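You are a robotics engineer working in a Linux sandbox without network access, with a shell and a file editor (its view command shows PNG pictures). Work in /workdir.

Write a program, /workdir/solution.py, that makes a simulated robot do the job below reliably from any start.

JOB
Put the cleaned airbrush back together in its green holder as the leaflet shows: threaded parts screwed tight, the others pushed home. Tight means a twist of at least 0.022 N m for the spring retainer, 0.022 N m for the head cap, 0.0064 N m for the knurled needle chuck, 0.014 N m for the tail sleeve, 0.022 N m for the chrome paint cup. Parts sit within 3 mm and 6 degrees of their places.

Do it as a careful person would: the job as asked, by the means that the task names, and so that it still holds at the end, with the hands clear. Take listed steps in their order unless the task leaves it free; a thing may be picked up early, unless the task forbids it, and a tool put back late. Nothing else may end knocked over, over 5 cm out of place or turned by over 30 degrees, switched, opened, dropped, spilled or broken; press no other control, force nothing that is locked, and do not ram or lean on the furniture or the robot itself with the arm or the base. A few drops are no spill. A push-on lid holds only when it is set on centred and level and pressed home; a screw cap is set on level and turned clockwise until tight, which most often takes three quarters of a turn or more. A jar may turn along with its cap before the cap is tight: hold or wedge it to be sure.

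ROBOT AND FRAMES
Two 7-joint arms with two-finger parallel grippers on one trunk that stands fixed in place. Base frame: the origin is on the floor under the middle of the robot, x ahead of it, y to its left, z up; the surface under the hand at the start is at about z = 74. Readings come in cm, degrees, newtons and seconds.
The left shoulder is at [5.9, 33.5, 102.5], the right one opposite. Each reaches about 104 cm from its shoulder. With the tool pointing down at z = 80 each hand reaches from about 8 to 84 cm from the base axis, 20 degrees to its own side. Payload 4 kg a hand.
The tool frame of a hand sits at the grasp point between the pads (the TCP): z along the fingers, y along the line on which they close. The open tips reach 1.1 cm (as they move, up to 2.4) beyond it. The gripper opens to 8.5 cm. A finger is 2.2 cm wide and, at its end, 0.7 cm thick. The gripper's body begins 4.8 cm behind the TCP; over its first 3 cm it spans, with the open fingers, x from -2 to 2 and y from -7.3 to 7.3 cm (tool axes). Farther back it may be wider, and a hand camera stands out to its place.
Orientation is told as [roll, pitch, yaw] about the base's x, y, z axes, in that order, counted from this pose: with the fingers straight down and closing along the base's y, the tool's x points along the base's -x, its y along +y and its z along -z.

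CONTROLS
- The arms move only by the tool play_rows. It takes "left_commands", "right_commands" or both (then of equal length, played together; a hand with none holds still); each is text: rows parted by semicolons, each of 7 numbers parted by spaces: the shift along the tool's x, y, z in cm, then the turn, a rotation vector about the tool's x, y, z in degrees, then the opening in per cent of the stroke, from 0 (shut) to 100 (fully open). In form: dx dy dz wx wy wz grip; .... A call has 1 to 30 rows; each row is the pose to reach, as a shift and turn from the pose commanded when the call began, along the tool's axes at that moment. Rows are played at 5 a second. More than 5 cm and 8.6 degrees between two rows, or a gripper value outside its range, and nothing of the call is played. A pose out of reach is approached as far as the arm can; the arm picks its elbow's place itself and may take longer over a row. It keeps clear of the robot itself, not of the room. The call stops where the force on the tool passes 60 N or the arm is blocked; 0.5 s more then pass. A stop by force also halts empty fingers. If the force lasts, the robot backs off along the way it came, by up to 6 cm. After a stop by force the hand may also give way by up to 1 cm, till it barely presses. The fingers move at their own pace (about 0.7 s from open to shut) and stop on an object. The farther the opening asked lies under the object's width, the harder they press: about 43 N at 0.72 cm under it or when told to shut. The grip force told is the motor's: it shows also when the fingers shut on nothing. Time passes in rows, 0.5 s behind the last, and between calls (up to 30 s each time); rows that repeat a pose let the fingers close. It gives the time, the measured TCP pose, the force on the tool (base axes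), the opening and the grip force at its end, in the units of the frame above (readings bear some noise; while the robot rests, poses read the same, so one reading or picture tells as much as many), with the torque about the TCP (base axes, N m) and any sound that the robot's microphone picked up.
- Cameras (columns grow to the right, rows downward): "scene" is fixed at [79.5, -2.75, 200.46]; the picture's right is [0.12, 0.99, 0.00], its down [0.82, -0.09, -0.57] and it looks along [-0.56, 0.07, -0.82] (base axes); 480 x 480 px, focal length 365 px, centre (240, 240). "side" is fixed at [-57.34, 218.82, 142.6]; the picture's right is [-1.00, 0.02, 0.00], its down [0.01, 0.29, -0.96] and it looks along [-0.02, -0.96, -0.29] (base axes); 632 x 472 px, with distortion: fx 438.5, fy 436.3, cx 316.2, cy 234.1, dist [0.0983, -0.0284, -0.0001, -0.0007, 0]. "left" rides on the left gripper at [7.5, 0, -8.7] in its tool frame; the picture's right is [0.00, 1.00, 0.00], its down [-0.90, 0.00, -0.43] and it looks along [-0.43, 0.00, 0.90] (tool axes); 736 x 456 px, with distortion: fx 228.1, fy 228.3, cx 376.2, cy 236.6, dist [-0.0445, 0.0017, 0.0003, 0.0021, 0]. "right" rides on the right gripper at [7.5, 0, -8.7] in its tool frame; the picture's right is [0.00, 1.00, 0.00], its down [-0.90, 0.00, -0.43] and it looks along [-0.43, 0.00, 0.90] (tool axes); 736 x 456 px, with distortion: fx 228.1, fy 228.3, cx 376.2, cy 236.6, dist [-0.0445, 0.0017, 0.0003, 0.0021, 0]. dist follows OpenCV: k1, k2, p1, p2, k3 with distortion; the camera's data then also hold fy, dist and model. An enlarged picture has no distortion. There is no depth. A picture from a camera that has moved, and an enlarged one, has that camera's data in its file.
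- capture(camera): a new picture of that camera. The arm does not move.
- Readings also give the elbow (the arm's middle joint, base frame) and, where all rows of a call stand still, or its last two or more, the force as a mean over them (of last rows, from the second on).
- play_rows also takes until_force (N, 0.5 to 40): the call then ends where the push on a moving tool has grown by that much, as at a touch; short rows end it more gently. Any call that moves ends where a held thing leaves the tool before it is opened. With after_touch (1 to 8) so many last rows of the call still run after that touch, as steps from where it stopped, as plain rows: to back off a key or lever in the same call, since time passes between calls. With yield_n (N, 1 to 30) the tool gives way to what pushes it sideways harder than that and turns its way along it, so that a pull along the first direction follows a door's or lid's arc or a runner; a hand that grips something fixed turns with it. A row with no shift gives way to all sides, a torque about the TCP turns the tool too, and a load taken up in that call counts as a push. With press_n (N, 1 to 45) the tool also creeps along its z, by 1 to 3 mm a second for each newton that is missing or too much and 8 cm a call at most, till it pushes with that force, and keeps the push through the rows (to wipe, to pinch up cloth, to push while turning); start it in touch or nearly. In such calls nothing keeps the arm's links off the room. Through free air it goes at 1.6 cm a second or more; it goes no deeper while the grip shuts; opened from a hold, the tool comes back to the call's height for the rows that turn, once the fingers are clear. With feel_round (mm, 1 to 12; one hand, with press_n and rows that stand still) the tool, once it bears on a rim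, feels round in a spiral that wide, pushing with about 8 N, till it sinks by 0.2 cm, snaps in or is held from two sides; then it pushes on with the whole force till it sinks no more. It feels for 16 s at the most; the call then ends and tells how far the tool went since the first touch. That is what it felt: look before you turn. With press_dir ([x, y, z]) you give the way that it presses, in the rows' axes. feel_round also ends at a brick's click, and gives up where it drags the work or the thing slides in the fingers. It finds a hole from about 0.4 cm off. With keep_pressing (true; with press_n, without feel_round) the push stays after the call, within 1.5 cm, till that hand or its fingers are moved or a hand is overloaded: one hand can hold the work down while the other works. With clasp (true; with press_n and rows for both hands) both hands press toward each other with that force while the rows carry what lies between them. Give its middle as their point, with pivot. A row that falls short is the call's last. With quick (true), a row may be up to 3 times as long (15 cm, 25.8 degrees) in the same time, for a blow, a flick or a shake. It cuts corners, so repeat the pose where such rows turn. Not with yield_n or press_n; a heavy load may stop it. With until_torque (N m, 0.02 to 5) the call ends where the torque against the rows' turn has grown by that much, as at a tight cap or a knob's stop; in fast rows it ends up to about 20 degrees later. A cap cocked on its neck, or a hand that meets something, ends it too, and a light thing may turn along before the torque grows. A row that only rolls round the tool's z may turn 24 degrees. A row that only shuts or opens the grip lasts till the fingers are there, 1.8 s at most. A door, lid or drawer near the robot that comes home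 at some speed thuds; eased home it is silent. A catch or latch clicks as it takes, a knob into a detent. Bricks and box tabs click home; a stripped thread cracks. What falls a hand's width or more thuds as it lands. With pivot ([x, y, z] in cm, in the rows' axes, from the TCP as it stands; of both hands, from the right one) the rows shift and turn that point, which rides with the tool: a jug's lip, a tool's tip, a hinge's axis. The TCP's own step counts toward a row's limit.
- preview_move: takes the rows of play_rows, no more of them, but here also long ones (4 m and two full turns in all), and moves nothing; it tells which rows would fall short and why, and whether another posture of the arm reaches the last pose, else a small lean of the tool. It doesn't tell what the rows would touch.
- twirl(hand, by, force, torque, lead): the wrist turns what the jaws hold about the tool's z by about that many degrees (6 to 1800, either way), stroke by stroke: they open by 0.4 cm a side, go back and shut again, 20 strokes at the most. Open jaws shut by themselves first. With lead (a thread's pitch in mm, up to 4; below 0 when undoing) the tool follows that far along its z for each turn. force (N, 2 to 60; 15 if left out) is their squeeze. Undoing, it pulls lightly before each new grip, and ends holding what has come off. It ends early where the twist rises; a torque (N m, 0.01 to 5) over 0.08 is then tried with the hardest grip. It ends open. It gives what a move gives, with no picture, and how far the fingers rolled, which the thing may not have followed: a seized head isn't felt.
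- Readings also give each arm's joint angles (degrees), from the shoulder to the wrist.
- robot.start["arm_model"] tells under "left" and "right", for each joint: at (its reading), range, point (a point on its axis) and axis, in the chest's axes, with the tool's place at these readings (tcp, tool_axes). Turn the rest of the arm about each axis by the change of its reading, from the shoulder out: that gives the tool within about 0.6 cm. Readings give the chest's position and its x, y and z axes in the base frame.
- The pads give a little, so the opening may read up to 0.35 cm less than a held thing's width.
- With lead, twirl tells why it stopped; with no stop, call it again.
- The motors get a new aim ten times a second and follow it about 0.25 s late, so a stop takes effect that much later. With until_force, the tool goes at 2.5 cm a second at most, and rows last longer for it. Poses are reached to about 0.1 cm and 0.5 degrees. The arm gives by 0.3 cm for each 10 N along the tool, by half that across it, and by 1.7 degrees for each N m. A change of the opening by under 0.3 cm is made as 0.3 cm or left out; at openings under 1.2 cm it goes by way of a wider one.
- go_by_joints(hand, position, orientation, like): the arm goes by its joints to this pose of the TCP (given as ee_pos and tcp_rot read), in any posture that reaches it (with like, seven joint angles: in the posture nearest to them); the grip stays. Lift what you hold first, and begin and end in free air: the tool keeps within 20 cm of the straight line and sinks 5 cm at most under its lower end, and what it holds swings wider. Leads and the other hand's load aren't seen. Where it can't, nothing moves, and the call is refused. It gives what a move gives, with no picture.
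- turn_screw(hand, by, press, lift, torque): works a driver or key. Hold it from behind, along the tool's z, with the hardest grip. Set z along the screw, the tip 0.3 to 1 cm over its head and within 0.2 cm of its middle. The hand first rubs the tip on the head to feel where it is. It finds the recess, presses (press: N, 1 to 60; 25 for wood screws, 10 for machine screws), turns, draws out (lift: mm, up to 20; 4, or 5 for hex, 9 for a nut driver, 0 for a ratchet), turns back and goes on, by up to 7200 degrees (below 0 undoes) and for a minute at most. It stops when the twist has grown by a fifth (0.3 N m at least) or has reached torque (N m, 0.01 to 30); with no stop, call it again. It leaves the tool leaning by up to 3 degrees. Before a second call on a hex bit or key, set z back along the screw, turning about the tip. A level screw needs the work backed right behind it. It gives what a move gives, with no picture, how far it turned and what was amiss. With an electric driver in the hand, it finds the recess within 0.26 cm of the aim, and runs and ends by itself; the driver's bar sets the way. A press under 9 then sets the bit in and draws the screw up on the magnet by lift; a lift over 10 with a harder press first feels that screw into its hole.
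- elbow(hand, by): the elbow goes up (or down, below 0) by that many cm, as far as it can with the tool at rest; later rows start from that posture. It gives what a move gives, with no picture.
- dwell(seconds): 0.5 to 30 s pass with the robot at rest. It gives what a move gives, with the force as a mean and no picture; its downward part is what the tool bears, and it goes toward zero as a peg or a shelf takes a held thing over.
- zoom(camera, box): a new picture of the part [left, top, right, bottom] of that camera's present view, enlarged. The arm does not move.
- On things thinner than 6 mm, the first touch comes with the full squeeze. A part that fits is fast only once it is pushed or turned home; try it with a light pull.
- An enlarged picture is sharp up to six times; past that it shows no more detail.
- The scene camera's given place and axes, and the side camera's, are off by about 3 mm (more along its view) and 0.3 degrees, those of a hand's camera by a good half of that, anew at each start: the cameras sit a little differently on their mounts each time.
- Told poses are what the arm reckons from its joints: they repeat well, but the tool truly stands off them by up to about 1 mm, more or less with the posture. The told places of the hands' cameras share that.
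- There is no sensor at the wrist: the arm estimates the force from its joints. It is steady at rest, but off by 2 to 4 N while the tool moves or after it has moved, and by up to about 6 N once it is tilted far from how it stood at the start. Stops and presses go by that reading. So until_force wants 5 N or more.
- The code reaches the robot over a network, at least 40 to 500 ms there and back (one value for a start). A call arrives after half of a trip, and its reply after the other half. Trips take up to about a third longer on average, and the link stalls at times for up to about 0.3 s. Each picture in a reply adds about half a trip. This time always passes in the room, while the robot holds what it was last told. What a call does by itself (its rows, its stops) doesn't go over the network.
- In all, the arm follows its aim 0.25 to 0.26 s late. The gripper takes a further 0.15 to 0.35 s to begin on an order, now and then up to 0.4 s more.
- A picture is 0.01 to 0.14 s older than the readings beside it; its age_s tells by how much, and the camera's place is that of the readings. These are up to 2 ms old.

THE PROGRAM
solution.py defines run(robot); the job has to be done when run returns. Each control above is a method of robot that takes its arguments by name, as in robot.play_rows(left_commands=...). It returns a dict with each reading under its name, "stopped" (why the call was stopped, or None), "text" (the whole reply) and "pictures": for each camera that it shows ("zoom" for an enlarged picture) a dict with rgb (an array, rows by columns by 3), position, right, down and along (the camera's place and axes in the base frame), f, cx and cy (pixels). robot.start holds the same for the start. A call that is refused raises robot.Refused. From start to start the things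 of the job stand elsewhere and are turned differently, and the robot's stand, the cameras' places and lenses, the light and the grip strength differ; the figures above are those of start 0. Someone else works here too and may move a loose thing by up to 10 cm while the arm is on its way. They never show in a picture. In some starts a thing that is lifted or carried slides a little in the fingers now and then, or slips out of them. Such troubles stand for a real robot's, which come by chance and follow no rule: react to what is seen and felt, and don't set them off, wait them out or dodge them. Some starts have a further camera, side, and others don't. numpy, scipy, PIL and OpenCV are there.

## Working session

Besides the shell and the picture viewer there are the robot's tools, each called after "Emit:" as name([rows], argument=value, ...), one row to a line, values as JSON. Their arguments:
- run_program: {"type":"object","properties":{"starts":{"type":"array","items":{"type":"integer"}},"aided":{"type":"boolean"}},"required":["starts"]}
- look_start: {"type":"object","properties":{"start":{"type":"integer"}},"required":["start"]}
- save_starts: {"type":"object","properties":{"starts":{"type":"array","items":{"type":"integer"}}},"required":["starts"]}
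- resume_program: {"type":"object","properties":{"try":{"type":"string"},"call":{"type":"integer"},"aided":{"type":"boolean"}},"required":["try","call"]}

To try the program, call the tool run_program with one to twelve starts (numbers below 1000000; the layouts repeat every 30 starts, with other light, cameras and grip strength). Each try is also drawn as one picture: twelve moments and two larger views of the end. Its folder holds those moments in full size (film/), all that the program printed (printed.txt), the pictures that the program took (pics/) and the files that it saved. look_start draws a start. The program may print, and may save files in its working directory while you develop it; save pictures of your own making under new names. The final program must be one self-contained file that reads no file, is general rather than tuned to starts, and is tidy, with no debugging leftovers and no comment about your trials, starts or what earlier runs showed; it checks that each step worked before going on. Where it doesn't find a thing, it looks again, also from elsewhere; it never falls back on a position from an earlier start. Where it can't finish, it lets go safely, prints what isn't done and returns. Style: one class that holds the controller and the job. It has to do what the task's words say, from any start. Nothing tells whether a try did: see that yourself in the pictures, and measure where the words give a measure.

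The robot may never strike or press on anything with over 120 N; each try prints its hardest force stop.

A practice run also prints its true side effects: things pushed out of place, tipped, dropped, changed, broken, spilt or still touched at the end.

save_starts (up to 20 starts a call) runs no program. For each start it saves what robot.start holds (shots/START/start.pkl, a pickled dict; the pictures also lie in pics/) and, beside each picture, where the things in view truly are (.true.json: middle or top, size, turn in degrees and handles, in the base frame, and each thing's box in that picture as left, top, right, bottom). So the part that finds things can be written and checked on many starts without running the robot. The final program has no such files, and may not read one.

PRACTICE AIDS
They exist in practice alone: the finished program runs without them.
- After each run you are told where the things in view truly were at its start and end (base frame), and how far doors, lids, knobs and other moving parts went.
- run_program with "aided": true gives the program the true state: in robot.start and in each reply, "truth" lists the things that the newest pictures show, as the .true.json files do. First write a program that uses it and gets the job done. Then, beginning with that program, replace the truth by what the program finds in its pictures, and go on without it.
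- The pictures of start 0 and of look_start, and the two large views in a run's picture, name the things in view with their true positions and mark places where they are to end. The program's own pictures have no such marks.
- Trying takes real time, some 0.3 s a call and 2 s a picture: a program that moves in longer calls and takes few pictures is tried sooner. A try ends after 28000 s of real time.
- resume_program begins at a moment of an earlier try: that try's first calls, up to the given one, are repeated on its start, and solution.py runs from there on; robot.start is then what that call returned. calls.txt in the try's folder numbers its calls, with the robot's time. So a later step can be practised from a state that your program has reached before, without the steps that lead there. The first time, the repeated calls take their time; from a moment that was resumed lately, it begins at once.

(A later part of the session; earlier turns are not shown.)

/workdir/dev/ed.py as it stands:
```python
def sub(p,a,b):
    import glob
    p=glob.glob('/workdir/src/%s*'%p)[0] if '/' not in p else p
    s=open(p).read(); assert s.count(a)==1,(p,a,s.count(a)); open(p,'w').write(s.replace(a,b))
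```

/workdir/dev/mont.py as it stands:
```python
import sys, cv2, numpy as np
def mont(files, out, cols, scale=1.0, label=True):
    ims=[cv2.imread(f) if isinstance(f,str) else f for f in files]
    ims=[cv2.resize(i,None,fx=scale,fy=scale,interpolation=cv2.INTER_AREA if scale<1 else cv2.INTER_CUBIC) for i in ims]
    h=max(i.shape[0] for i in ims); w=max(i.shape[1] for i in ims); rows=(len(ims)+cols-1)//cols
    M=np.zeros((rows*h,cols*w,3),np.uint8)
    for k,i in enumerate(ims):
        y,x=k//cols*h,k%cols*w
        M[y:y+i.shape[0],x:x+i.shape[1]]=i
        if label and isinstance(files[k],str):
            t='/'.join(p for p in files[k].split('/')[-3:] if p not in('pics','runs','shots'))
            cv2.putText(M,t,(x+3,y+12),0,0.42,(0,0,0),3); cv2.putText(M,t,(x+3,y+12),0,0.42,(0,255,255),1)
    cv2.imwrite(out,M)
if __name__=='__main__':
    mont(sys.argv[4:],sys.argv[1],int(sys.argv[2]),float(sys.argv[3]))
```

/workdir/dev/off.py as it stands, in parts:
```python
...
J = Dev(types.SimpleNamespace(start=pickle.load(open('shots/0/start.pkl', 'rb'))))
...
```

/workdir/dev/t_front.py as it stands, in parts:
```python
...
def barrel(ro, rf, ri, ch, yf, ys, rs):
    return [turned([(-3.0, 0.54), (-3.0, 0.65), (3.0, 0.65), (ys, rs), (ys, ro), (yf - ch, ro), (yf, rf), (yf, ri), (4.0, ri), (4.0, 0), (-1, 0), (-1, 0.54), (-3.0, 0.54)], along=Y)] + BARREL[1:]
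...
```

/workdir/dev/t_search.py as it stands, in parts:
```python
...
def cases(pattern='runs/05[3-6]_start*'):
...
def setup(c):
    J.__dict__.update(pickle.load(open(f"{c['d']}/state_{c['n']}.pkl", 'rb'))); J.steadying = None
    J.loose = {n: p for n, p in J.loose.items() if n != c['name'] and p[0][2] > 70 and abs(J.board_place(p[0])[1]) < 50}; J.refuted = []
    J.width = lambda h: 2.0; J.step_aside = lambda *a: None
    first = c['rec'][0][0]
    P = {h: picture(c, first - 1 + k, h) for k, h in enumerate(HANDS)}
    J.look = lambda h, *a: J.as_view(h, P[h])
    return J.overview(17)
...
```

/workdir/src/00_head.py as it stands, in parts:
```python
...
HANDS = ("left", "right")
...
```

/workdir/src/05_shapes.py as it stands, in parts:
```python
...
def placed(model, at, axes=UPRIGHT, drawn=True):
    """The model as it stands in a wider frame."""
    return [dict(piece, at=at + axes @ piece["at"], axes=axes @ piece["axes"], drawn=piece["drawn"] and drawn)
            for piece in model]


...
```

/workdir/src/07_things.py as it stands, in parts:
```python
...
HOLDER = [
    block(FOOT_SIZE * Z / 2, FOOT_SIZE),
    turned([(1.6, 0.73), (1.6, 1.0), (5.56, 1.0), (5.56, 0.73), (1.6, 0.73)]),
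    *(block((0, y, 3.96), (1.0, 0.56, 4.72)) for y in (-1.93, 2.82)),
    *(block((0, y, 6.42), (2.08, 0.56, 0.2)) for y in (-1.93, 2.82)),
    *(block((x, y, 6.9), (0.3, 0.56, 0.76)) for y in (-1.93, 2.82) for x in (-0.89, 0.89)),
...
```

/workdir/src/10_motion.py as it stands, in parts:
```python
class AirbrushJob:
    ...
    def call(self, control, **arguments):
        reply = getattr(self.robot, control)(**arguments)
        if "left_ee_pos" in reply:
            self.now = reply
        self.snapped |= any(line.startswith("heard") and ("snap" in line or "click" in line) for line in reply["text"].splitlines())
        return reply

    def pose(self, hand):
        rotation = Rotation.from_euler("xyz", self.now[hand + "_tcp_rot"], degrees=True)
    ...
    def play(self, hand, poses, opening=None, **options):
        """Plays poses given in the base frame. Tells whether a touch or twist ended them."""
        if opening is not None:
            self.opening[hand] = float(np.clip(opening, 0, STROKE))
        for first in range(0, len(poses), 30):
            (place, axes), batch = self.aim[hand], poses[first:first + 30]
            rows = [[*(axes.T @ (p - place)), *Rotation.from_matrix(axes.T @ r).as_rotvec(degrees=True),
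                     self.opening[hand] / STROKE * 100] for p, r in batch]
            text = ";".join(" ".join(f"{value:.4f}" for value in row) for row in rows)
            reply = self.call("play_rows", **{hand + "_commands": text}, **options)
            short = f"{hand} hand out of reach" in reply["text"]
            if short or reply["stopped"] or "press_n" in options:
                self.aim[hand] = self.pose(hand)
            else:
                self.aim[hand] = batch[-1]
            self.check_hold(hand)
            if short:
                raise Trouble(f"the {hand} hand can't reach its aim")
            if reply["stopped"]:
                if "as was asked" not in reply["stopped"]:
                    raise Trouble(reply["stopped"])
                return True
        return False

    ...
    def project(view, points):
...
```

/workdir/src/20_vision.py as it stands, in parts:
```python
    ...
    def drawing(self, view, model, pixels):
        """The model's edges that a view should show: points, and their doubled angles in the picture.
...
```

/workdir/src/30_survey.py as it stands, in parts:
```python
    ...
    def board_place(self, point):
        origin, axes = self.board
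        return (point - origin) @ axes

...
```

```bash
cd /workdir; cat dev/dbg.py; echo ------; cat dev/e1.py; echo ------; cat dev/mk.sh; echo -----; cat dev/t_search.py; echo ----; cat dev/ed.py dev/lg.sh
```

```text
import pickle, sys, types, time, base64, zlib, traceback, os
np.set_printoptions(precision=2, suppress=True, linewidth=200)
L, R = HANDS; LIMIT = 4700
KEY = dict(holder='airbrush holder', barrel='barrel', cup='chrome', lid='cup lid', trigger='trigger', tube='needle tube', spring='return spring', retainer='retainer', nozzle='nozzle', cap='head cap', needle='long needle', chuck='chuck', tail='tail sleeve')
STATE = ('aim', 'opening', 'mount', 'snapped', 'board', 'table_edge', 'loose', 'refuted', 'holding', 'steadying', 'barrel', 'short', 'done')
class Dev(AirbrushJob):
    ncall = 0; nfit = 0; depth = 0; KEEP = True
    def __init__(s, robot):
        if 'arm_model' not in robot.start: robot.start['arm_model'] = ARM_MODEL
        robot.start.setdefault('pictures', {})
        for h in HANDS:
            if h not in robot.start['pictures']:
                robot.start['pictures'][h] = dict(LENS, rgb=np.zeros((456, 736, 3), np.uint8))
        s.truth = {}; s.t0 = time.time(); s.log = open('log.txt', 'w') if hasattr(robot, 'play_rows') else sys.stdout
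        super().__init__(robot)
    def p(s, *a): print('  ' * s.depth + '#%d' % s.ncall, *a, file=s.log, flush=True)
    def call(s, control, **kw):
        if time.time() - s.t0 > LIMIT: raise SystemError('time is up')
        try: r = super().call(control, **kw)
        except s.robot.Refused as e: s.p('REFUSED', control, e, kw if control == 'go_by_joints' else ''); raise
        finally: s.ncall += 1
        for t in r.get('truth', []): s.truth[t['name']] = t
        if control not in ('zoom', 'capture'):
            out = [l for l in r['text'].split('\n') if l and not l.startswith(('t:', 'left_', 'right_', 'chest', 'left joints allow', 'right joints allow', 'stops so far', 'hardest press', 'head pan')) and 'as was asked' not in l and l not in ('fingers rolled: 80.0', 'strokes: 1')]
            if out: s.p('>>', ' | '.join(out)[:300])
        return r
    def say(s, h, tag='', q=False):
        N = s.now; s.p(tag, h[0], N[h + '_ee_pos'], 'F', np.round(s.force(h), 1), 'w', N[h + '_width'], round(N[h + '_finger_force']), *([N[h + '_tcp_rot'], np.round(N[h + '_joint angles'])] if q else []))
    def shot(s, h, P, times=6, name=None):
        v = s.look(h, P, times)
        if name:
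            cv2.imwrite(name + '.png', v['rgb'][:, :, ::-1]); pickle.dump((v, dict(s.truth), {k: s.pose(k) for k in HANDS}), open(name + '.pkl', 'wb'))
        return v
    def true(s, name):
        t = [t for k, t in s.truth.items() if KEY[name] in k]
        return t and 'true %s y%.0f t%.0f' % (t[0]['centre'], t[0]['yaw'], t[0]['tilt']) or ''
    def mid(s, name, pose):
        o = skin(MODELS[name]); a, x = pose
        return '%s t%.1f h%.1f' % (a + x @ (o.min(0) + o.max(0)) / 2, angle_between(x[:, 2], Z), heading(x[:, 2] if name in PARTS else x[:, 1]))
    def fit(s, views, model, at, axes, *a, **k):
        t = time.process_time(); r = super().fit(views, model, at, axes, *a, **k); who = sys._getframe(1).f_code.co_name
        if who not in ('recognise', 'overview', 'reconcile') and s.log is not sys.stdout:
            s.nfit += 1; s.p('fit%d' % s.nfit, who, 's%.2f' % r[2], 'by', r[0] - at, Rotation.from_matrix(r[1] @ axes.T).as_rotvec(degrees=True).round(1), '%.1fs' % (time.process_time() - t))
            if s.KEEP:
                V = [dict(v, edges={}, rgb=cv2.imencode('.jpg', v['rgb'], [1, 97])[1]) for v in views]
                open(f'fit{s.nfit}.pkz', 'wb').write(zlib.compress(pickle.dumps((V, model, at, axes, a, k, r)), 1))
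        return r
    def checkpoint(s, tag):
        pickle.dump({k: getattr(s, k) for k in STATE if hasattr(s, k)} | dict(ncall=s.ncall), open(f'state_{s.ncall}.pkl', 'wb')); s.p('== state', tag, 'real %.0f cpu %.0f sim %.0f' % (time.time() - s.t0, time.process_time(), s.now['t']), s.now['left_elbow'], s.now['right_elbow'])
    def restore(s):
        if 'SAVED' in globals(): s.__dict__.update(pickle.loads(zlib.decompress(base64.b64decode(SAVED))))
        return 'SAVED' in globals()
def traced(name, after=None, point=False):
    def f(s, *a, **k):
        if point: s.checkpoint(name)
        s.p(name, *[x for x in a if isinstance(x, (str, int, float))]); s.depth += 1
        try:
            r = getattr(AirbrushJob, name)(s, *a, **k)
            if after: after(s, r, *a)
            return r
        except Trouble as t:
            if not hasattr(t, 'told'):
                t.told = 1; s.p('TROUBLE', t, [f.name for f in traceback.extract_tb(t.__traceback__) if f.name != 'f'][-4:])
                for h in HANDS: s.say(h, '', 1)
            raise
        finally: s.depth -= 1
    if hasattr(AirbrushJob, name): setattr(Dev, name, f)
traced('recognise', lambda s, r, *a: s.p('->', r[0], 's%.2f' % r[2], s.mid(r[0], r[1]), s.true(r[0])))
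traced('locate', lambda s, r, n, *a: s.p('->', s.mid(n, s.loose[n]), s.true(n)))
traced('squeeze', lambda s, r, h, *a: s.say(h, '->', 1))
traced('measure_held', lambda s, r, h, *a: s.p('-> in hand', s.holding[h][1][0], s.holding[h][1][1][:, 2], s.mid(s.held(h), s.held_pose(h)), s.true(s.held(h))))
traced('creep', lambda s, r, h, n, g, l, f: s.p('-> push %.1f short %.2f' % (r, s.held_short(h, n)), s.pose(h)[0], 'dF', (s.force(h) - f).round(1), 'w', s.width(h)))
traced('measure_short', lambda s, r, h, n: s.p('-> short %.2f' % s.short[n], s.mid(n, s.seat_pose(n, s.short[n])), s.true(n), 'barrel', s.barrel[0], s.true('barrel')))
for n in ('find', 'put_elsewhere', 'move_holder', 'seat_barrel', 'fit_part', 'hand_over', 'line_up', 'enter', 'push_home', 'screw_tight', 'grip_again', 'steady_barrel', 'watch'): traced(n, point=True)
for n in ('take', 'pick_up', 'sight', 'slide_in', 'grasp', 'put_down', 'recover', 'set_up', 'get_ready'): traced(n)
------
def run(robot):
    j = Dev(robot); j.restore()
    try: j.work()
    except BaseException:
        j.p(traceback.format_exc()); print(traceback.format_exc()[-400:])
    j.checkpoint('end')
------
#!/bin/bash
# usage: mk.sh main.py [state.pkl]
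cd /workdir; cat src/[0-8]*.py dev/consts.py dev/dbg.py "$1" > solution.py
if [ -n "$2" ]; then python3 -c "
import zlib,base64,sys;print('SAVED = %r' % base64.b64encode(zlib.compress(open('$2','rb').read())).decode())" >> solution.py; fi
python3 -m py_compile solution.py; python3 -m pyflakes solution.py 2>/dev/null | head
-----
exec(open('/workdir/dev/off.py').read())
import re, json
J.pose = lambda h: J.aim[h]; J.p = lambda *a: None
def cases(pattern='runs/05[3-6]_start*'):
    out = []
    for d in sorted(glob.glob(pattern)):
        calls = [l.split() for l in open(d + '/calls.txt')]
        zooms = dict(zip([int(c[0]) for c in calls if c[-1] == 'zoom'], sorted(glob.glob(d + '/pics/*_zoom.png'))))
        L = open(d + '/log.txt').read().split('\n'); lost = None
        for i, l in enumerate(L):
            m = re.search(r'#(\d+) find (\w+)$', l)
            if m and m.group(2) in PARTS and int(m.group(1)) > 60:
                n, name = int(m.group(1)), m.group(2); rec = []; truth = None
                for k in range(i + 1, len(L)):
                    if 'REFUSED' in L[k] or '>>' in L[k]: continue
                    r = re.search(r'#(\d+) recognise (\w+)', L[k]); t = re.search(r'-> \w+ s(\S+) .*true \[(.*?)\] y(\S+) t(\d+)', L[k])
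                    if r: rec.append((int(r.group(1)), r.group(2)))
                    elif t: truth = np.array(t.group(2).split(','), float), int(t.group(4))
                    else: break
                if rec and truth and os.path.exists(f'{d}/state_{n}.pkl'): out.append(dict(d=d, n=n, name=name, rec=rec, truth=truth, zooms=zooms))
    return out
def picture(c, call, hand):
    f = c['zooms'][call]; p = json.load(open(f[:-3] + 'json')); p['rgb'] = cv2.imread(f)[:, :, ::-1].copy()
    ax = frame(p['along'], p['right']) @ CAMERA_AXES.T
    J.aim[hand] = np.array(p['position']) - ax @ CAMERA_AT, ax
    return p
def setup(c):
    J.__dict__.update(pickle.load(open(f"{c['d']}/state_{c['n']}.pkl", 'rb'))); J.steadying = None
    J.loose = {n: p for n, p in J.loose.items() if n != c['name'] and p[0][2] > 70 and abs(J.board_place(p[0])[1]) < 50}; J.refuted = []
    J.width = lambda h: 2.0; J.step_aside = lambda *a: None
    first = c['rec'][0][0]
    P = {h: picture(c, first - 1 + k, h) for k, h in enumerate(HANDS)}
    J.look = lambda h, *a: J.as_view(h, P[h])
    return J.overview(17)
if __name__ == '__main__':
    C = cases(); seen = set()
    for c in C:
        key = (c['d'], c['name'], tuple(np.round(c['truth'][0])))
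        if key in seen: continue
        seen.add(key); views = setup(c); name = c['name']
        size = 1 if name == 'needle' else 2.5 if name in ('cup', 'lid', 'tail', 'tube') else 1.2
        spots = sorted((s for h, v in zip(HANDS, views) for s in J.odd_spots(v, h, size)), key=lambda s: -s[0])
        near = [k for k, s in enumerate(spots) if np.linalg.norm((s[1] - c['truth'][0])[:2]) < max(1.8, length_of(name) / 2)]
        print(c['d'][5:], c['n'], name, J.board_place(c['truth'][0]).round(1), 't%d' % c['truth'][1], 'rank', near[:1], 'of', len(spots), '%.2f' % spots[near[0]][0] if near else '', 'top', [('%.2f' % s[0], *np.round(J.board_place(s[1])[:2]).astype(int).tolist()) for s in spots[:3]])
----
def sub(p,a,b):
    import glob
    p=glob.glob('/workdir/src/%s*'%p)[0] if '/' not in p else p
    s=open(p).read(); assert s.count(a)==1,(p,a,s.count(a)); open(p,'w').write(s.replace(a,b))
#!/bin/bash
# usage: lg.sh run from to
awk -v a=$2 -v b=$3 '{n=$1; sub("#","",n); if (n+0>=a && n+0<=b) print}' /workdir/runs/$1/log.txt | grep -v "recognise\|set_up\|move_holder$\|== state\|take \|pick_up\| locate [a-z]*$\|strokes: 2$\| sight [lr]\|measure_held [lr]\| creep [lr]\|squeeze" | cut -c1-190 | sed 's/^ *//'
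```

```bash
cd /workdir; cat dev/e3.py | cut -c1-220; grep -h -i "feel\|felt\|sank" runs/05[4-6]_start*/log.txt | cut -c1-330 | head -12
```

```text
FRONT = ['nozzle', 'cap', 'cup', 'lid']; NEEDLE = ['nozzle', 'tube', 'needle', 'chuck']; TAIL = ['retainer', 'tail']
ATTEMPTS = 2; LIMIT = 3100
PLANS = {43.33: (['nozzle', 'cup', 'lid'], 'step'), 46.8: (['nozzle', 'cup', 'lid'], 'feel'), 45.37: (['nozzle', 'cup', 'lid'], 'spin'), 52.03: (['nozzle', 'cup', 'lid'], 'yield'),
 45.32: (['nozzle', 'cap'], 'step'), 37.63: (['nozzle', 'cap'], 'feel'), 52.21: (NEEDLE, 'spin'),
 48.04: (NEEDLE, 'feel'), 47.8: (NEEDLE, 'step'), 53.15: (TAIL, ''), 44.22: (TAIL, ''), 44.6: (NEEDLE, 'step')}
def work_exp(s, hand, name, free):
    if name != 'nozzle' or getattr(s, 'mapped', 0): return work0(s, hand, name, free)
    s.mapped = 1; out = s.seat_pose(name)[1][:, 2]; side = np.cross(out, Z); count = [0]
    def tell(tag):
        d = s.held_pose(hand)[0] - s.seat_pose(name)[0]; f = s.force(hand) - free
        s.p('EXP', MODE, tag, 'at %.3f %.3f short %.2f F %.1f lat %.1f %.1f w %.2f' % (d @ side, d[2], d @ out, f @ out, f @ side, f[2], s.width(hand)), s.pose(OTHER[hand])[0], s.snapped, s.true('nozzle'))
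        P = s.seat_pose(name, 0.6)[0]; s.shot(OTHER[hand], P, 6, 'w%d' % count[0]); s.shot(hand, P, 6, 'o%d' % count[0]); count[0] += 1
    tell('before'); a, ax = s.aim[hand]; now = s.held_short(hand, name)
    if MODE == 'feel':
        s.move(hand, rest=3, press_n=12, feel_round=2); tell('felt')
    elif MODE == 'spin':
        rolls = [8, 16, 24, 30, 24, 16, 8, 0, -8, -16, -24, -30, -24, -16, -8, 0] * 2
        s.play(hand, [(a - out * (now - 0.25) * (k + 1) / 32, ax @ turn(Z, r)) for k, r in enumerate(rolls)]); s.move(hand, rest=3); tell('spun')
    elif MODE == 'yield':
        s.move(hand, rest=14, press_n=7, yield_n=2); s.move(hand, rest=3); tell('yielded')
    for limit in (3, 6, 10, 14, 18, 22):
        if s.snapped: break
        if (s.force(hand) - free) @ out < limit: s.creep(hand, name, -0.1 - 0.02 * limit, limit, free); tell(limit)
    s.short[name] = s.held_short(hand, name)
work0 = Dev.work_in; Dev.work_in = work_exp
def run(robot):
    global MODE, ATTEMPTS
    j = Dev(robot); j.restore()
    plan, MODE = PLANS[round(robot.start['left_ee_pos'][0], 2)]
    try:
        ATTEMPTS = 4; j.attempt(j.get_ready); j.attempt(j.set_up)
        for name in plan:
            ATTEMPTS = 1 if name == 'nozzle' else 3
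            try: j.attempt(j.set_up, lambda: j.fit_part(name)); j.done.append(name)
            except Trouble:
                if name not in j.short: j.loose[name] = j.on_board(10, 70), UPRIGHT
        j.recover(False)
    except BaseException as e:
        j.p(repr(e) if isinstance(e, SystemError) else traceback.format_exc())
    print('done', j.done); j.checkpoint('end')
  #253 FELT at -0.199 -0.755 short -0.29 F 6.5 lat -0.3 -0.3 w 0.69 [30.11  2.96 83.91]
  #256 FELT at -0.041 -0.314 short -0.47 F 7.0 lat 1.0 -1.8 w 0.69 [30.21  2.89 83.96]
  #277 FELT at 0.157 -0.695 short -0.06 F 6.6 lat -1.0 1.1 w 0.68 [28.56 13.17 84.44]
  #280 FELT at 0.051 0.055 short -0.13 F 7.0 lat -2.1 1.0 w 0.68 [28.56 13.08 84.6 ]
  #258 FELT at 0.215 -0.049 short -0.31 F 7.3 lat -3.1 -1.3 w 0.67 [30.45  7.62 84.02]
  #261 FELT at -0.037 -0.068 short -0.41 F 7.1 lat -3.0 -1.4 w 0.67 [30.21  7.69 84.01]
  #232 FELT at 0.692 -0.133 short -0.19 F 8.0 lat -0.8 0.2 w 0.68 [29.38 13.32 83.87]
  #235 FELT at 0.255 -0.340 short -0.27 F 8.0 lat -2.8 -0.9 w 0.68 [29.59 13.32 83.97]
  #234 FELT at -0.127 -0.578 short -0.06 F 7.3 lat 0.5 -0.0 w 0.68 [45.12  9.94 83.67]
  #237 FELT at 0.080 -0.422 short -0.39 F 7.3 lat 0.8 -1.6 w 0.68 [45.24  9.84 83.7 ]
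  #253 >> the left tool went since the first touch: [0.26, -0.37, -0.42] | stopped in row 4 (left hand): it sank and bears again, or is held from two sides; the commanded pose is now the measured one
  #253 TROUBLE stopped in row 4 (left hand): it sank and bears again, or is held from two sides; the commanded pose is now the measured one ['fit_part', 'enter_map', 'move', 'play']
```

```bash
cd /workdir; grep -H -A0 "EXP\|first touch" runs/056_start{3,7,1}/log.txt | cut -c1-230 | sed 's/runs.056_//; s/.log.txt: */ /'; grep -h "first touch" runs/055_start*/log.txt runs/054_start*/log.txt | cut -c1-220 | head
```

```text
start3 #216 EXP feel before at -0.019 0.002 short 0.87 F 0.0 lat 0.0 0.0 w 0.72 [30.18 18.01 83.9 ] False true [30.5, 23.4, 82.0] y-4 t90
start3 #219 >> the left tool went since the first touch: [-0.06, -0.48, 0.11]
start3 #219 EXP feel felt at -0.020 0.060 short -0.05 F 8.3 lat 0.1 -0.5 w 0.67 [30.15 17.74 83.97] False true [30.5, 22.5, 82.1] y-5 t99
--
start3 #222 EXP feel 10 at -0.028 0.066 short -0.08 F 12.0 lat 1.0 -1.0 w 0.67 [30.13 17.71 83.97] False true [30.4, 22.5, 82.2] y-5 t99
--
start3 #225 EXP feel 14 at -0.041 0.067 short -0.10 F 14.6 lat 0.7 -0.0 w 0.67 [30.12 17.69 83.96] False true [30.4, 22.4, 82.1] y-5 t99
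--
start3 #229 EXP feel 18 at -0.037 0.067 short -0.16 F 18.9 lat -0.3 1.0 w 0.67 [30.11 17.65 83.97] False true [30.4, 22.4, 82.1] y-5 t99
--
start3 #234 EXP feel 22 at -0.027 0.067 short -0.38 F 22.7 lat -1.0 0.4 w 0.67 [30.1  17.49 83.95] False true [30.4, 22.2, 82.2] y-5 t98
--
start7 #207 EXP feel before at 0.050 -0.038 short 0.85 F 0.0 lat 0.0 0.0 w 0.71 [30.72 -1.86 83.87] False true [31.2, 5.2, 82.1] y-4 t90
start7 #210 >> the left tool went since the first touch: [0.03, -0.1, 0.01]
start7 #210 EXP feel felt at 0.046 -0.011 short 0.56 F 8.7 lat -2.2 0.9 w 0.71 [30.73 -2.   83.89] False true [30.9, 2.9, 82.0] y-12 t96
--
start7 #213 EXP feel 10 at 0.061 0.006 short 0.55 F 11.6 lat -4.0 -0.5 w 0.71 [30.74 -2.01 83.9 ] False true [30.9, 2.9, 82.0] y-13 t95
--
start7 #217 EXP feel 14 at 0.085 0.016 short 0.49 F 16.1 lat -4.8 0.2 w 0.71 [30.76 -2.05 83.9 ] False true [30.9, 2.9, 82.0] y-13 t96
--
start7 #220 EXP feel 18 at 0.109 0.029 short 0.44 F 18.3 lat -5.1 0.7 w 0.71 [30.77 -2.1  83.91] False true [30.9, 2.8, 82.1] y-13 t96
--
start7 #225 EXP feel 22 at 0.153 -0.011 short 0.24 F 22.2 lat -3.4 1.6 w 0.71 [30.78 -2.21 83.91] False true [30.9, 2.7, 82.0] y-18 t101
--
start1 #242 EXP feel before at -0.012 0.003 short 0.93 F 0.0 lat 0.0 0.0 w 0.72 [28.63 13.38 84.31] False true [29.1, 18.5, 82.0] y-5 t87
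start1 #245 >> the left tool went since the first touch: [-0.22, -0.43, 0.11]
start1 #245 EXP feel felt at -0.218 0.116 short 0.11 F 7.0 lat -0.8 0.6 w 0.68 [28.48 13.15 84.44] False true [28.9, 17.8, 82.1] y-5 t95
--
start1 #249 EXP feel 10 at -0.236 0.118 short 0.03 F 13.3 lat 1.0 0.4 w 0.68 [28.43 13.1  84.43] False true [28.8, 17.7, 82.1] y-5 t95
--
start1 #253 EXP feel 14 at -0.236 0.108 short -0.02 F 15.7 lat 0.9 0.9 w 0.68 [28.41 13.05 84.41] False true [28.8, 17.6, 82.1] y-5 t95
--
start1 #257 EXP feel 18 at -0.246 0.098 short -0.08 F 18.3 lat 0.9 1.6 w 0.68 [28.4  12.99 84.41] False true [28.8, 17.6, 82.1] y-5 t95
--
start1 #261 EXP feel 22 at -0.279 0.128 short -0.37 F 22.2 lat -0.0 3.3 w 0.68 [28.38 12.93 84.41] True true [28.8, 17.3, 82.1] y-5 t95
  #253 >> the left tool went since the first touch: [-0.33, -0.61, -0.71]
  #256 >> the left tool went since the first touch: [0.02, -0.18, -0.03]
  #277 >> the left tool went since the first touch: [-0.11, -0.54, -0.64]
  #280 >> the left tool went since the first touch: [-0.09, -0.46, 0.2]
  #258 >> the left tool went since the first touch: [0.07, -0.44, 0.15]
  #261 >> the left tool went since the first touch: [-0.13, -0.38, 0.02]
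  #232 >> the left tool went since the first touch: [0.41, -0.4, -0.02]
  #235 >> the left tool went since the first touch: [0.19, -0.4, -0.19]
  #234 >> the left tool went since the first touch: [-0.19, -0.5, -0.59]
  #237 >> the left tool went since the first touch: [0.31, -0.42, -0.04]
```

```bash
cd /workdir; cat > /tmp/ed1.py <<'EOF'
exec(open('dev/ed.py').read())
sub('00_', '''        if "left_ee_pos" in reply:
            self.now = reply
''', '''        if "left_ee_pos" in reply:
            if self.steadying:
                place = self.steadying + "_ee_pos"
                self.barrel = self.barrel[0] + reply[place] - self.now[place], self.barrel[1]
            self.now = reply
''') if 'def call' in open('src/00_head.py').read() else sub('10_', '''        if "left_ee_pos" in reply:
            self.now = reply
''', '''        if "left_ee_pos" in reply:
            if self.steadying:
                place = self.steadying + "_ee_pos"
                self.barrel = self.barrel[0] + reply[place] - self.now[place], self.barrel[1]
            self.now = reply
''')
sub('10_', '''                if "as was asked" not in reply["stopped"]:''', '''                if "as was asked" not in reply["stopped"] and "feel_round" not in options:''')
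EOF
python3 /tmp/ed1.py; grep -n "self.barrel = None" src/*.py; cat dev/off.py | cut -c1-200; time python3 dev/t_search.py | cut -c1-150
```

```text
src/10_motion.py:20:        self.barrel = None
import glob, os, sys
os.chdir('/workdir'); sys.path.insert(0, 'dev')
exec(''.join(open(f).read() for f in sorted(glob.glob('src/[0-8]*.py')) + ['dev/consts.py', 'dev/dbg.py']))
from mont import mont
J = Dev(types.SimpleNamespace(start=pickle.load(open('shots/0/start.pkl', 'rb'))))
def load(f):
    v, T, P = pickle.load(open(f + '.pkl', 'rb'))
    if 'place' not in v: v = J.as_view('left', v); T = {t['name']: t for t in T}
    return v, T, P
def ray(v, px): return unit(v['axes'] @ np.r_[(np.array(px, float) - v['centre']) / v['focal'], 1])
def circles(v, base, axis, prof, scale=2, box=None, col=(0, 0, 255)):
    im = cv2.resize(v['rgb'][:, :, ::-1], None, fx=scale, fy=scale, interpolation=cv2.INTER_CUBIC); A = frame(axis, [0.3, 0.5, 0.81])
    t = np.radians(np.arange(0, 360, 10))
    for h, r in prof:
        for p in J.project(v, np.array(base) + A[:, 2] * h + r * (np.outer(np.cos(t), A[:, 0]) + np.outer(np.sin(t), A[:, 1]))):
            cv2.circle(im, tuple(int(round((x + .5) * scale - .5)) for x in p), 1, col, -1)
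    return im if box is None else im[box[1] * scale:box[3] * scale, box[0] * scale:box[2] * scale]
def rect(v, base, axis, h0, h1, r=1.0, ppc=200, grid=0.5):
    """picture laid on the plane through the axis that faces the camera; axis runs to the right"""
    axis = unit(axis); base = np.array(base, float); side = unit(np.cross(axis, v['place'] - base))
    hs = np.arange(h0, h1, 1 / ppc); rs = np.arange(-r, r, 1 / ppc)
    P = base + hs[None, :, None] * axis + rs[:, None, None] * side
    im = cv2.remap(v['rgb'][:, :, ::-1], J.project(v, P).astype(np.float32), None, cv2.INTER_CUBIC)
    for h in np.arange(np.ceil(h0 / .1) * .1, h1, .1):
        big = abs(h / grid - round(h / grid)) < 1e-3; x = int((h - h0) * ppc)
        cv2.line(im, (x, 0), (x, 14 if big else 6), (0, 255, 255)); cv2.line(im, (x, len(rs)), (x, len(rs) - (14 if big else 6)), (0, 255, 255))
        if big:
            cv2.putText(im, '%.1f' % h, (x - 10, 26), 0, .4, (0, 255, 255))
            for q in np.arange(-np.floor(r / .1) * .1, r, .1): cv2.circle(im, (x, int((q + r) * ppc)), 2 if abs(q / .5 - round(q / .5)) < 1e-3 else 1, (0, 0, 255), -1)
    return im
def overlay(v, model, scale=2, around=None, size=(360, 360), pixels=5):
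    im = cv2.resize(v['rgb'][:, :, ::-1], None, fx=scale, fy=scale, interpolation=cv2.INTER_CUBIC)
    pts, ang = J.drawing(v, model + v.get('hiding', []), pixels); sp = (J.project(v, pts) + .5) * scale - .5
    for p in sp: cv2.circle(im, tuple(int(round(x)) for x in p), 1, (0, 0, 255), -1)
    c = (sp.min(0) + sp.max(0)) / 2 if around is None else (J.project(v, around) + .5) * scale
    return cv2.getRectSubPix(im, size, tuple(map(float, c))) if size else im
def tru(T, name): return [t for n, t in T.items() if name in n][0]
def loadfit(run, n):
    V, model, at, axes, a, k, r = pickle.loads(zlib.decompress(open(f'runs/{run}/fit{n}.pkz', 'rb').read()))
    return [dict(v, rgb=cv2.imdecode(v['rgb'], 1)) for v in V], model, at, axes, a, k, r
def show(V, model, at, axes, size=380):
    out = []
    for v in V:
        pts, _ = J.drawing(v, placed(model, at, axes), 6); sp = J.project(v, pts if len(pts) else at[None]); span = max(np.ptp(sp, axis=0).max() * 1.3, 130); sc = size / span; c = (sp.min(0) + sp.max(
        M = np.array([[sc, 0, size / 2 - c[0] * sc], [0, sc, size / 2 - c[1] * sc]]); im = cv2.warpAffine(v['rgb'][:, :, ::-1], M, (size, size), flags=cv2.INTER_CUBIC if sc > 1 else cv2.INTER_AREA)
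        for p in J.project(v, J.drawing(v, placed(model, at, axes), 7 / sc)[0]): cv2.circle(im, tuple(int(round(x)) for x in M @ [*p, 1]), 1, (0, 0, 255), -1)
        out.append(im)
    return out
053_start1 279 tube [ 1.9 -0.1  2.2] t0 rank [1] of 13 0.35 top [('0.38', -15, 3), ('0.35', 2, 0), ('0.33', 2, -1)]
053_start7 335 spring [ 1.3 -0.   0.7] t0 rank [6] of 30 0.57 top [('0.90', -15, -5), ('0.86', -10, 3), ('0.86', -14, 3)]
054_start0 267 nozzle [-10.6  16.2   0.3] t105 rank [3] of 23 0.73 top [('0.92', -15, 3), ('0.83', -10, 3), ('0.79', -13, 3)]
054_start0 516 cup [ 5.6 27.2  1.2] t68 rank [0] of 13 0.89 top [('0.89', 5, 27), ('0.50', -14, 3), ('0.42', -11, 3)]
054_start0 550 cup [ 2.  -0.1  1.2] t68 rank [0] of 11 0.82 top [('0.82', 1, -1), ('0.76', 1, 0), ('0.49', -14, 3)]
054_start0 610 cup [2.2 0.  1.1] t69 rank [0] of 11 0.81 top [('0.81', 1, -1), ('0.74', 1, 0), ('0.49', -14, 2)]
054_start0 710 lid [2.1 0.1 0.9] t0 rank [0] of 13 0.94 top [('0.94', 2, 0), ('0.93', 2, 0), ('0.52', -14, 3)]
054_start1 622 needle [-28.5  10.8 -70.2] t90 rank [] of 33  top [('0.83', -13, -14), ('0.68', -15, 3), ('0.67', -9, 15)]
054_start10 75 lid [-17.7  14.2   0. ] t180 rank [0] of 17 0.91 top [('0.91', -18, 14), ('0.31', -9, -2), ('0.23', 15, -20)]
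054_start10 477 cap [2.  0.  1.1] t0 rank [1] of 28 0.82 top [('0.87', -15, 2), ('0.82', 2, 0), ('0.73', 2, 1)]
054_start10 577 cup [-1.1 -1.9  1.2] t68 rank [0] of 16 0.89 top [('0.89', -2, -3), ('0.74', -1, -2), ('0.48', -15, 2)]
054_start10 645 cup [3.  0.2 1.7] t0 rank [0] of 15 0.93 top [('0.93', 3, 1), ('0.92', 4, -1), ('0.51', -15, 2)]
054_start12 463 cup [1.9 0.2 1.2] t68 rank [0] of 15 0.86 top [('0.86', 1, 0), ('0.75', 1, 0), ('0.47', -15, 2)]
054_start12 528 cup [1.9 0.  1.2] t68 rank [0] of 15 0.87 top [('0.87', 1, -1), ('0.75', 1, -1), ('0.46', -15, 2)]
054_start12 624 lid [2.  0.  0.9] t0 rank [0] of 12 0.94 top [('0.94', 2, 0), ('0.93', 2, 0), ('0.52', -15, 3)]
054_start16 386 needle [ -2.5 -25.5   5.9] t1 rank [29] of 33 0.17 top [('0.89', 3, -5), ('0.85', -15, 3), ('0.84', 15, 22)]
054_start16 549 chuck [2.1 0.  0.6] t0 rank [4] of 31 0.58 top [('0.85', 3, -5), ('0.78', -15, 3), ('0.76', -11, 3)]
054_start16 757 tail [2.1 0.  2.8] t0 rank [0] of 15 0.71 top [('0.71', 2, 0), ('0.70', 2, -1), ('0.42', -11, 3)]
054_start18 300 nozzle [-10.5  12.6   1.9] t105 rank [12] of 29 0.46 top [('1.00', 5, 30), ('0.99', 4, -15), ('0.97', 6, 21)]
054_start18 418 cap [1.9 8.6 0.6] t97 rank [6] of 28 0.84 top [('1.00', 5, 30), ('0.99', 4, -16), ('0.97', 6, 21)]
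054_start18 491 cup [ 5.4 19.7  1.2] t68 rank [2] of 15 0.74 top [('0.93', 5, 30), ('0.81', 4, -15), ('0.74', 6, 20)]
054_start18 570 cup [-0.4 30.8  1.2] t68 rank [2] of 15 0.73 top [('0.93', 5, 30), ('0.81', 4, -15), ('0.73', -1, 32)]
054_start18 616 lid [ 5.2 30.   1. ] t129 rank [0] of 15 0.93 top [('0.93', 5, 30), ('0.81', 4, -15), ('0.54', -11, 4)]
054_start3 376 cup [2.2 0.  1.1] t69 rank [0] of 14 0.81 top [('0.81', 1, -1), ('0.73', 1, 0), ('0.43', -15, 3)]
054_start3 492 lid [-0.6  2.9  0.9] t0 rank [0] of 13 0.93 top [('0.93', 0, 3), ('0.92', -1, 3), ('0.43', -15, 3)]
054_start3 573 lid [2.  0.  0.9] t0 rank [0] of 11 0.94 top [('0.94', 2, 0), ('0.93', 2, 0), ('0.53', -15, 3)]
054_start4 270 nozzle [-11.3  13.    1.9] t105 rank [7] of 21 0.37 top [('0.84', -14, 3), ('0.68', -10, 3), ('0.56', -10, 4)]
054_start4 310 nozzle [-11.3  13.    1.9] t105 rank [5] of 26 0.46 top [('0.85', -11, 4), ('0.69', -14, 2), ('0.54', -9, -13)]
054_start4 459 cup [ 1.7 -0.1  1.2] t68 rank [0] of 11 0.87 top [('0.87', 2, 0), ('0.83', 2, 0), ('0.42', -14, 3)]
054_start4 519 cup [11.6  7.1  1.2] t68 rank [0] of 10 0.89 top [('0.89', 11, 8), ('0.42', -14, 3), ('0.38', -10, 2)]
054_start4 588 lid [1.9 1.1 0.9] t0 rank [0] of 12 0.94 top [('0.94', 2, 1), ('0.93', 2, 1), ('0.41', -14, 3)]
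054_start4 671 lid [-13.6   4.6   2.6] t129 rank [2] of 9 0.31 top [('0.61', -13, 3), ('0.56', -14, 3), ('0.31', -14, 5)]
054_start5 181 tube [-12.2  -0.8   0.3] t93 rank [] of 6  top [('0.89', -7, -5), ('0.88', -2, 4), ('0.83', -6, 3)]
054_start5 314 spring [-13.1  -2.9   0.4] t91 rank [] of 18  top [('1.00', -16, 18), ('1.00', -16, 18), ('1.00', -16, 18)]
054_start5 460 retainer [1.7 0.3 0.8] t0 rank [] of 8  top [('0.98', -15, 4), ('0.91', -15, 8), ('0.91', -15, 4)]
054_start5 600 needle [-12.4   6.3   6.8] t94 rank [38] of 51 1.00 top [('1.00', -16, 19), ('1.00', -16, 19), ('1.00', -16, 19)]
054_start5 789 chuck [4.7 0.1 0.4] t90 rank [] of 7  top [('0.97', -15, 4), ('0.86', -12, 0), ('0.69', -15, 4)]
054_start5 953 tail [7.8 3.3 2.8] t0 rank [] of 4  top [('0.71', -12, 0), ('0.61', -15, 4), ('0.44', -14, 4)]
055_start0 284 nozzle [-11.2  12.9   1.9] t105 rank [9] of 24 0.30 top [('0.88', -15, 3), ('0.76', -10, 3), ('0.63', -13, 3)]
055_start0 440 cup [ 5.6 27.3  1.2] t68 rank [0] of 9 0.90 top [('0.90', 5, 27), ('0.46', -14, 3), ('0.37', -10, 3)]
055_start0 512 lid [ 11.7  30.7 -74. ] t0 rank [] of 10  top [('0.89', 5, 27), ('0.51', -14, 3), ('0.44', -11, 3)]
055_start0 751 tube [0.5 5.6 0.3] t93 rank [3] of 12 0.40 top [('0.89', 5, 27), ('0.49', -14, 3), ('0.44', -11, 3)]
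055_start0 836 spring [  2.5 -10.2   0.4] t90 rank [4] of 26 0.79 top [('0.99', 5, 28), ('0.99', 4, 27), ('0.90', -15, 3)]
055_start1 80 lid [-7.5  8.8  0.9] t0 rank [0] of 10 0.93 top [('0.93', -7, 9), ('0.27', -9, -13), ('0.26', -10, -20)]
055_start1 308 nozzle [-11.2  14.1   7. ] t99 rank [12] of 22 0.34 top [('0.93', -15, 3), ('0.86', -11, 3), ('0.66', -7, 12)]
055_start1 393 tube [-11.4  -1.1   0.3] t93 rank [0] of 14 0.51 top [('0.51', -11, 0), ('0.43', -11, 1), ('0.34', -15, 3)]
055_start10 288 nozzle [-11.1  20.2   0.3] t105 rank [2] of 29 0.68 top [('0.94', -15, 3), ('0.81', -11, 3), ('0.68', -11, 20)]
055_start10 405 nozzle [-11.4  13.7   6.1] t172 rank [] of 26  top [('0.94', -15, 3), ('0.86', -11, 3), ('0.58', -10, 2)]
055_start12 82 cup [-13.6 -10.5   1.7] t0 rank [0] of 7 0.76 top [('0.76', -14, -10), ('0.30', -9, -2), ('0.20', -9, -13)]
055_start13 263 nozzle [-11.1  12.5   2.5] t0 rank [15] of 25 0.17 top [('0.87', -15, 3), ('0.69', -11, 3), ('0.60', -7, 12)]
055_start18 264 nozzle [-11.6  13.8   2.5] t180 rank [14] of 21 0.23 top [('0.86', -15, 3), ('0.70', -10, 2), ('0.66', -10, 3)]
055_start18 614 retainer [-10.   -2.1   0.6] t90 rank [0] of 20 0.97 top [('0.97', -10, -3), ('0.95', -10, -2), ('0.90', -15, 3)]
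055_start3 261 nozzle [-11.4  14.2   7.1] t94 rank [10] of 21 0.37 top [('0.88', -15, 3), ('0.66', -11, 3), ('0.57', -9, -13)]
055_start4 309 nozzle [-8.4 18.3  0.3] t90 rank [3] of 28 0.60 top [('0.82', -14, 3), ('0.72', -10, 3), ('0.62', -10, 4)]
055_start4 583 lid [-11.4  12.1   9. ] t31 rank [] of 18  top [('0.87', 2, 0), ('0.84', 2, -1), ('0.33', -10, 4)]
055_start4 721 chuck [-5.8 -8.6  0.4] t90 rank [8] of 26 0.48 top [('1.00', 3, 1), ('0.99', 3, -1), ('0.95', 3, -1)]
055_start7 225 nozzle [-11.1  14.3   6.8] t110 rank [10] of 26 0.37 top [('0.89', -10, 3), ('0.87', -14, 3), ('0.84', -15, -5)]
055_start7 539 cap [-10.8  18.3   0.6] t97 rank [6] of 24 0.73 top [('0.95', -10, 3), ('0.93', -14, 3), ('0.91', -15, -4)]
056_start0 296 cup [ 5.4 27.1  1.2] t68 rank [0] of 2 0.88 top [('0.88', 5, 27), ('0.15', 9, 31)]
056_start1 367 tube [-12.4   2.5   1.3] t120 rank [1] of 4 0.66 top [('0.82', -11, 5), ('0.66', -12, 2), ('0.63', -12, 2)]
056_start1 480 needle [-12.4   4.    6.4] t99 rank [0] of 11 1.00 top [('1.00', -11, 5), ('0.98', -12, 3), ('0.97', -12, 2)]
056_start1 550 chuck [-9.1 -5.9  0.4] t90 rank [5] of 13 0.57 top [('1.00', -11, 5), ('0.97', -12, 3), ('0.97', -12, 2)]
056_start13 268 tube [ -2.2 -11.7   2.2] t0 rank [] of 8  top [('0.81', -11, 5), ('0.66', -15, 2), ('0.58', -11, 2)]
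056_start13 368 needle [-11.8   4.    6.6] t97 rank [0] of 12 1.00 top [('1.00', -11, 5), ('0.96', -15, 2), ('0.94', -11, 4)]
056_start13 519 chuck [-11.4   3.    2.2] t180 rank [2] of 15 0.90 top [('0.99', -11, 5), ('0.95', -15, 2), ('0.90', -11, 4)]
056_start16 279 retainer [-13.4   5.2   2.2] t90 rank [30] of 32 0.10 top [('0.86', 15, -20), ('0.83', 15, -13), ('0.77', -15, 3)]
056_start16 480 tail [ -8.5 -11.    0.6] t94 rank [0] of 17 0.87 top [('0.87', -8, -12), ('0.44', 15, -22), ('0.42', 15, -11)]
056_start18 375 needle [ -2.7 -25.4   5.9] t1 rank [] of 15  top [('1.00', -11, 6), ('0.98', -15, 3), ('0.89', -11, 3)]
056_start7 386 cap [-9.5 15.6  0.6] t97 rank [] of 7  top [('1.00', -10, 6), ('0.94', -14, 3), ('0.85', -10, 3)]
real	2m59.359s
user	4m28.717s
sys	0m19.154s
```

```bash
cd /workdir; cat > /tmp/s1.py <<'EOF'
exec(open('/workdir/dev/t_search.py').read().split("if __name__")[0])
want = [tuple(a.split(':')) for a in sys.argv[1:]]
rows = []
for run, n in want:
    c = [c for c in cases('runs/' + run) if c['n'] == int(n)][0]; views = setup(c); row = []
    for h, v in zip(HANDS, views):
        im = v['rgb'][:, :, ::-1].copy(); p = J.project(v, c['truth'][0])
        cv2.circle(im, tuple(int(x) for x in p), 16, (0, 0, 255), 1)
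        for q in J.project(v, J.drawing(v, placed(HOLDER, *J.loose['holder']), 6)[0]): cv2.circle(im, tuple(int(round(x)) for x in q), 0, (255, 0, 255), -1)
        row.append(im)
    rows.append(np.hstack(row)); print(c['name'], row[0].shape, J.board_place(J.loose['holder'][0]))
cv2.imwrite('v/a.png', np.vstack(rows))
EOF
python3 /tmp/s1.py 056_start7:386 056_start16:279
```

```text
cap (454, 736, 3) [-11.2    8.81  -0.01]
retainer (454, 736, 3) [-12.21   9.1   -0.05]
```

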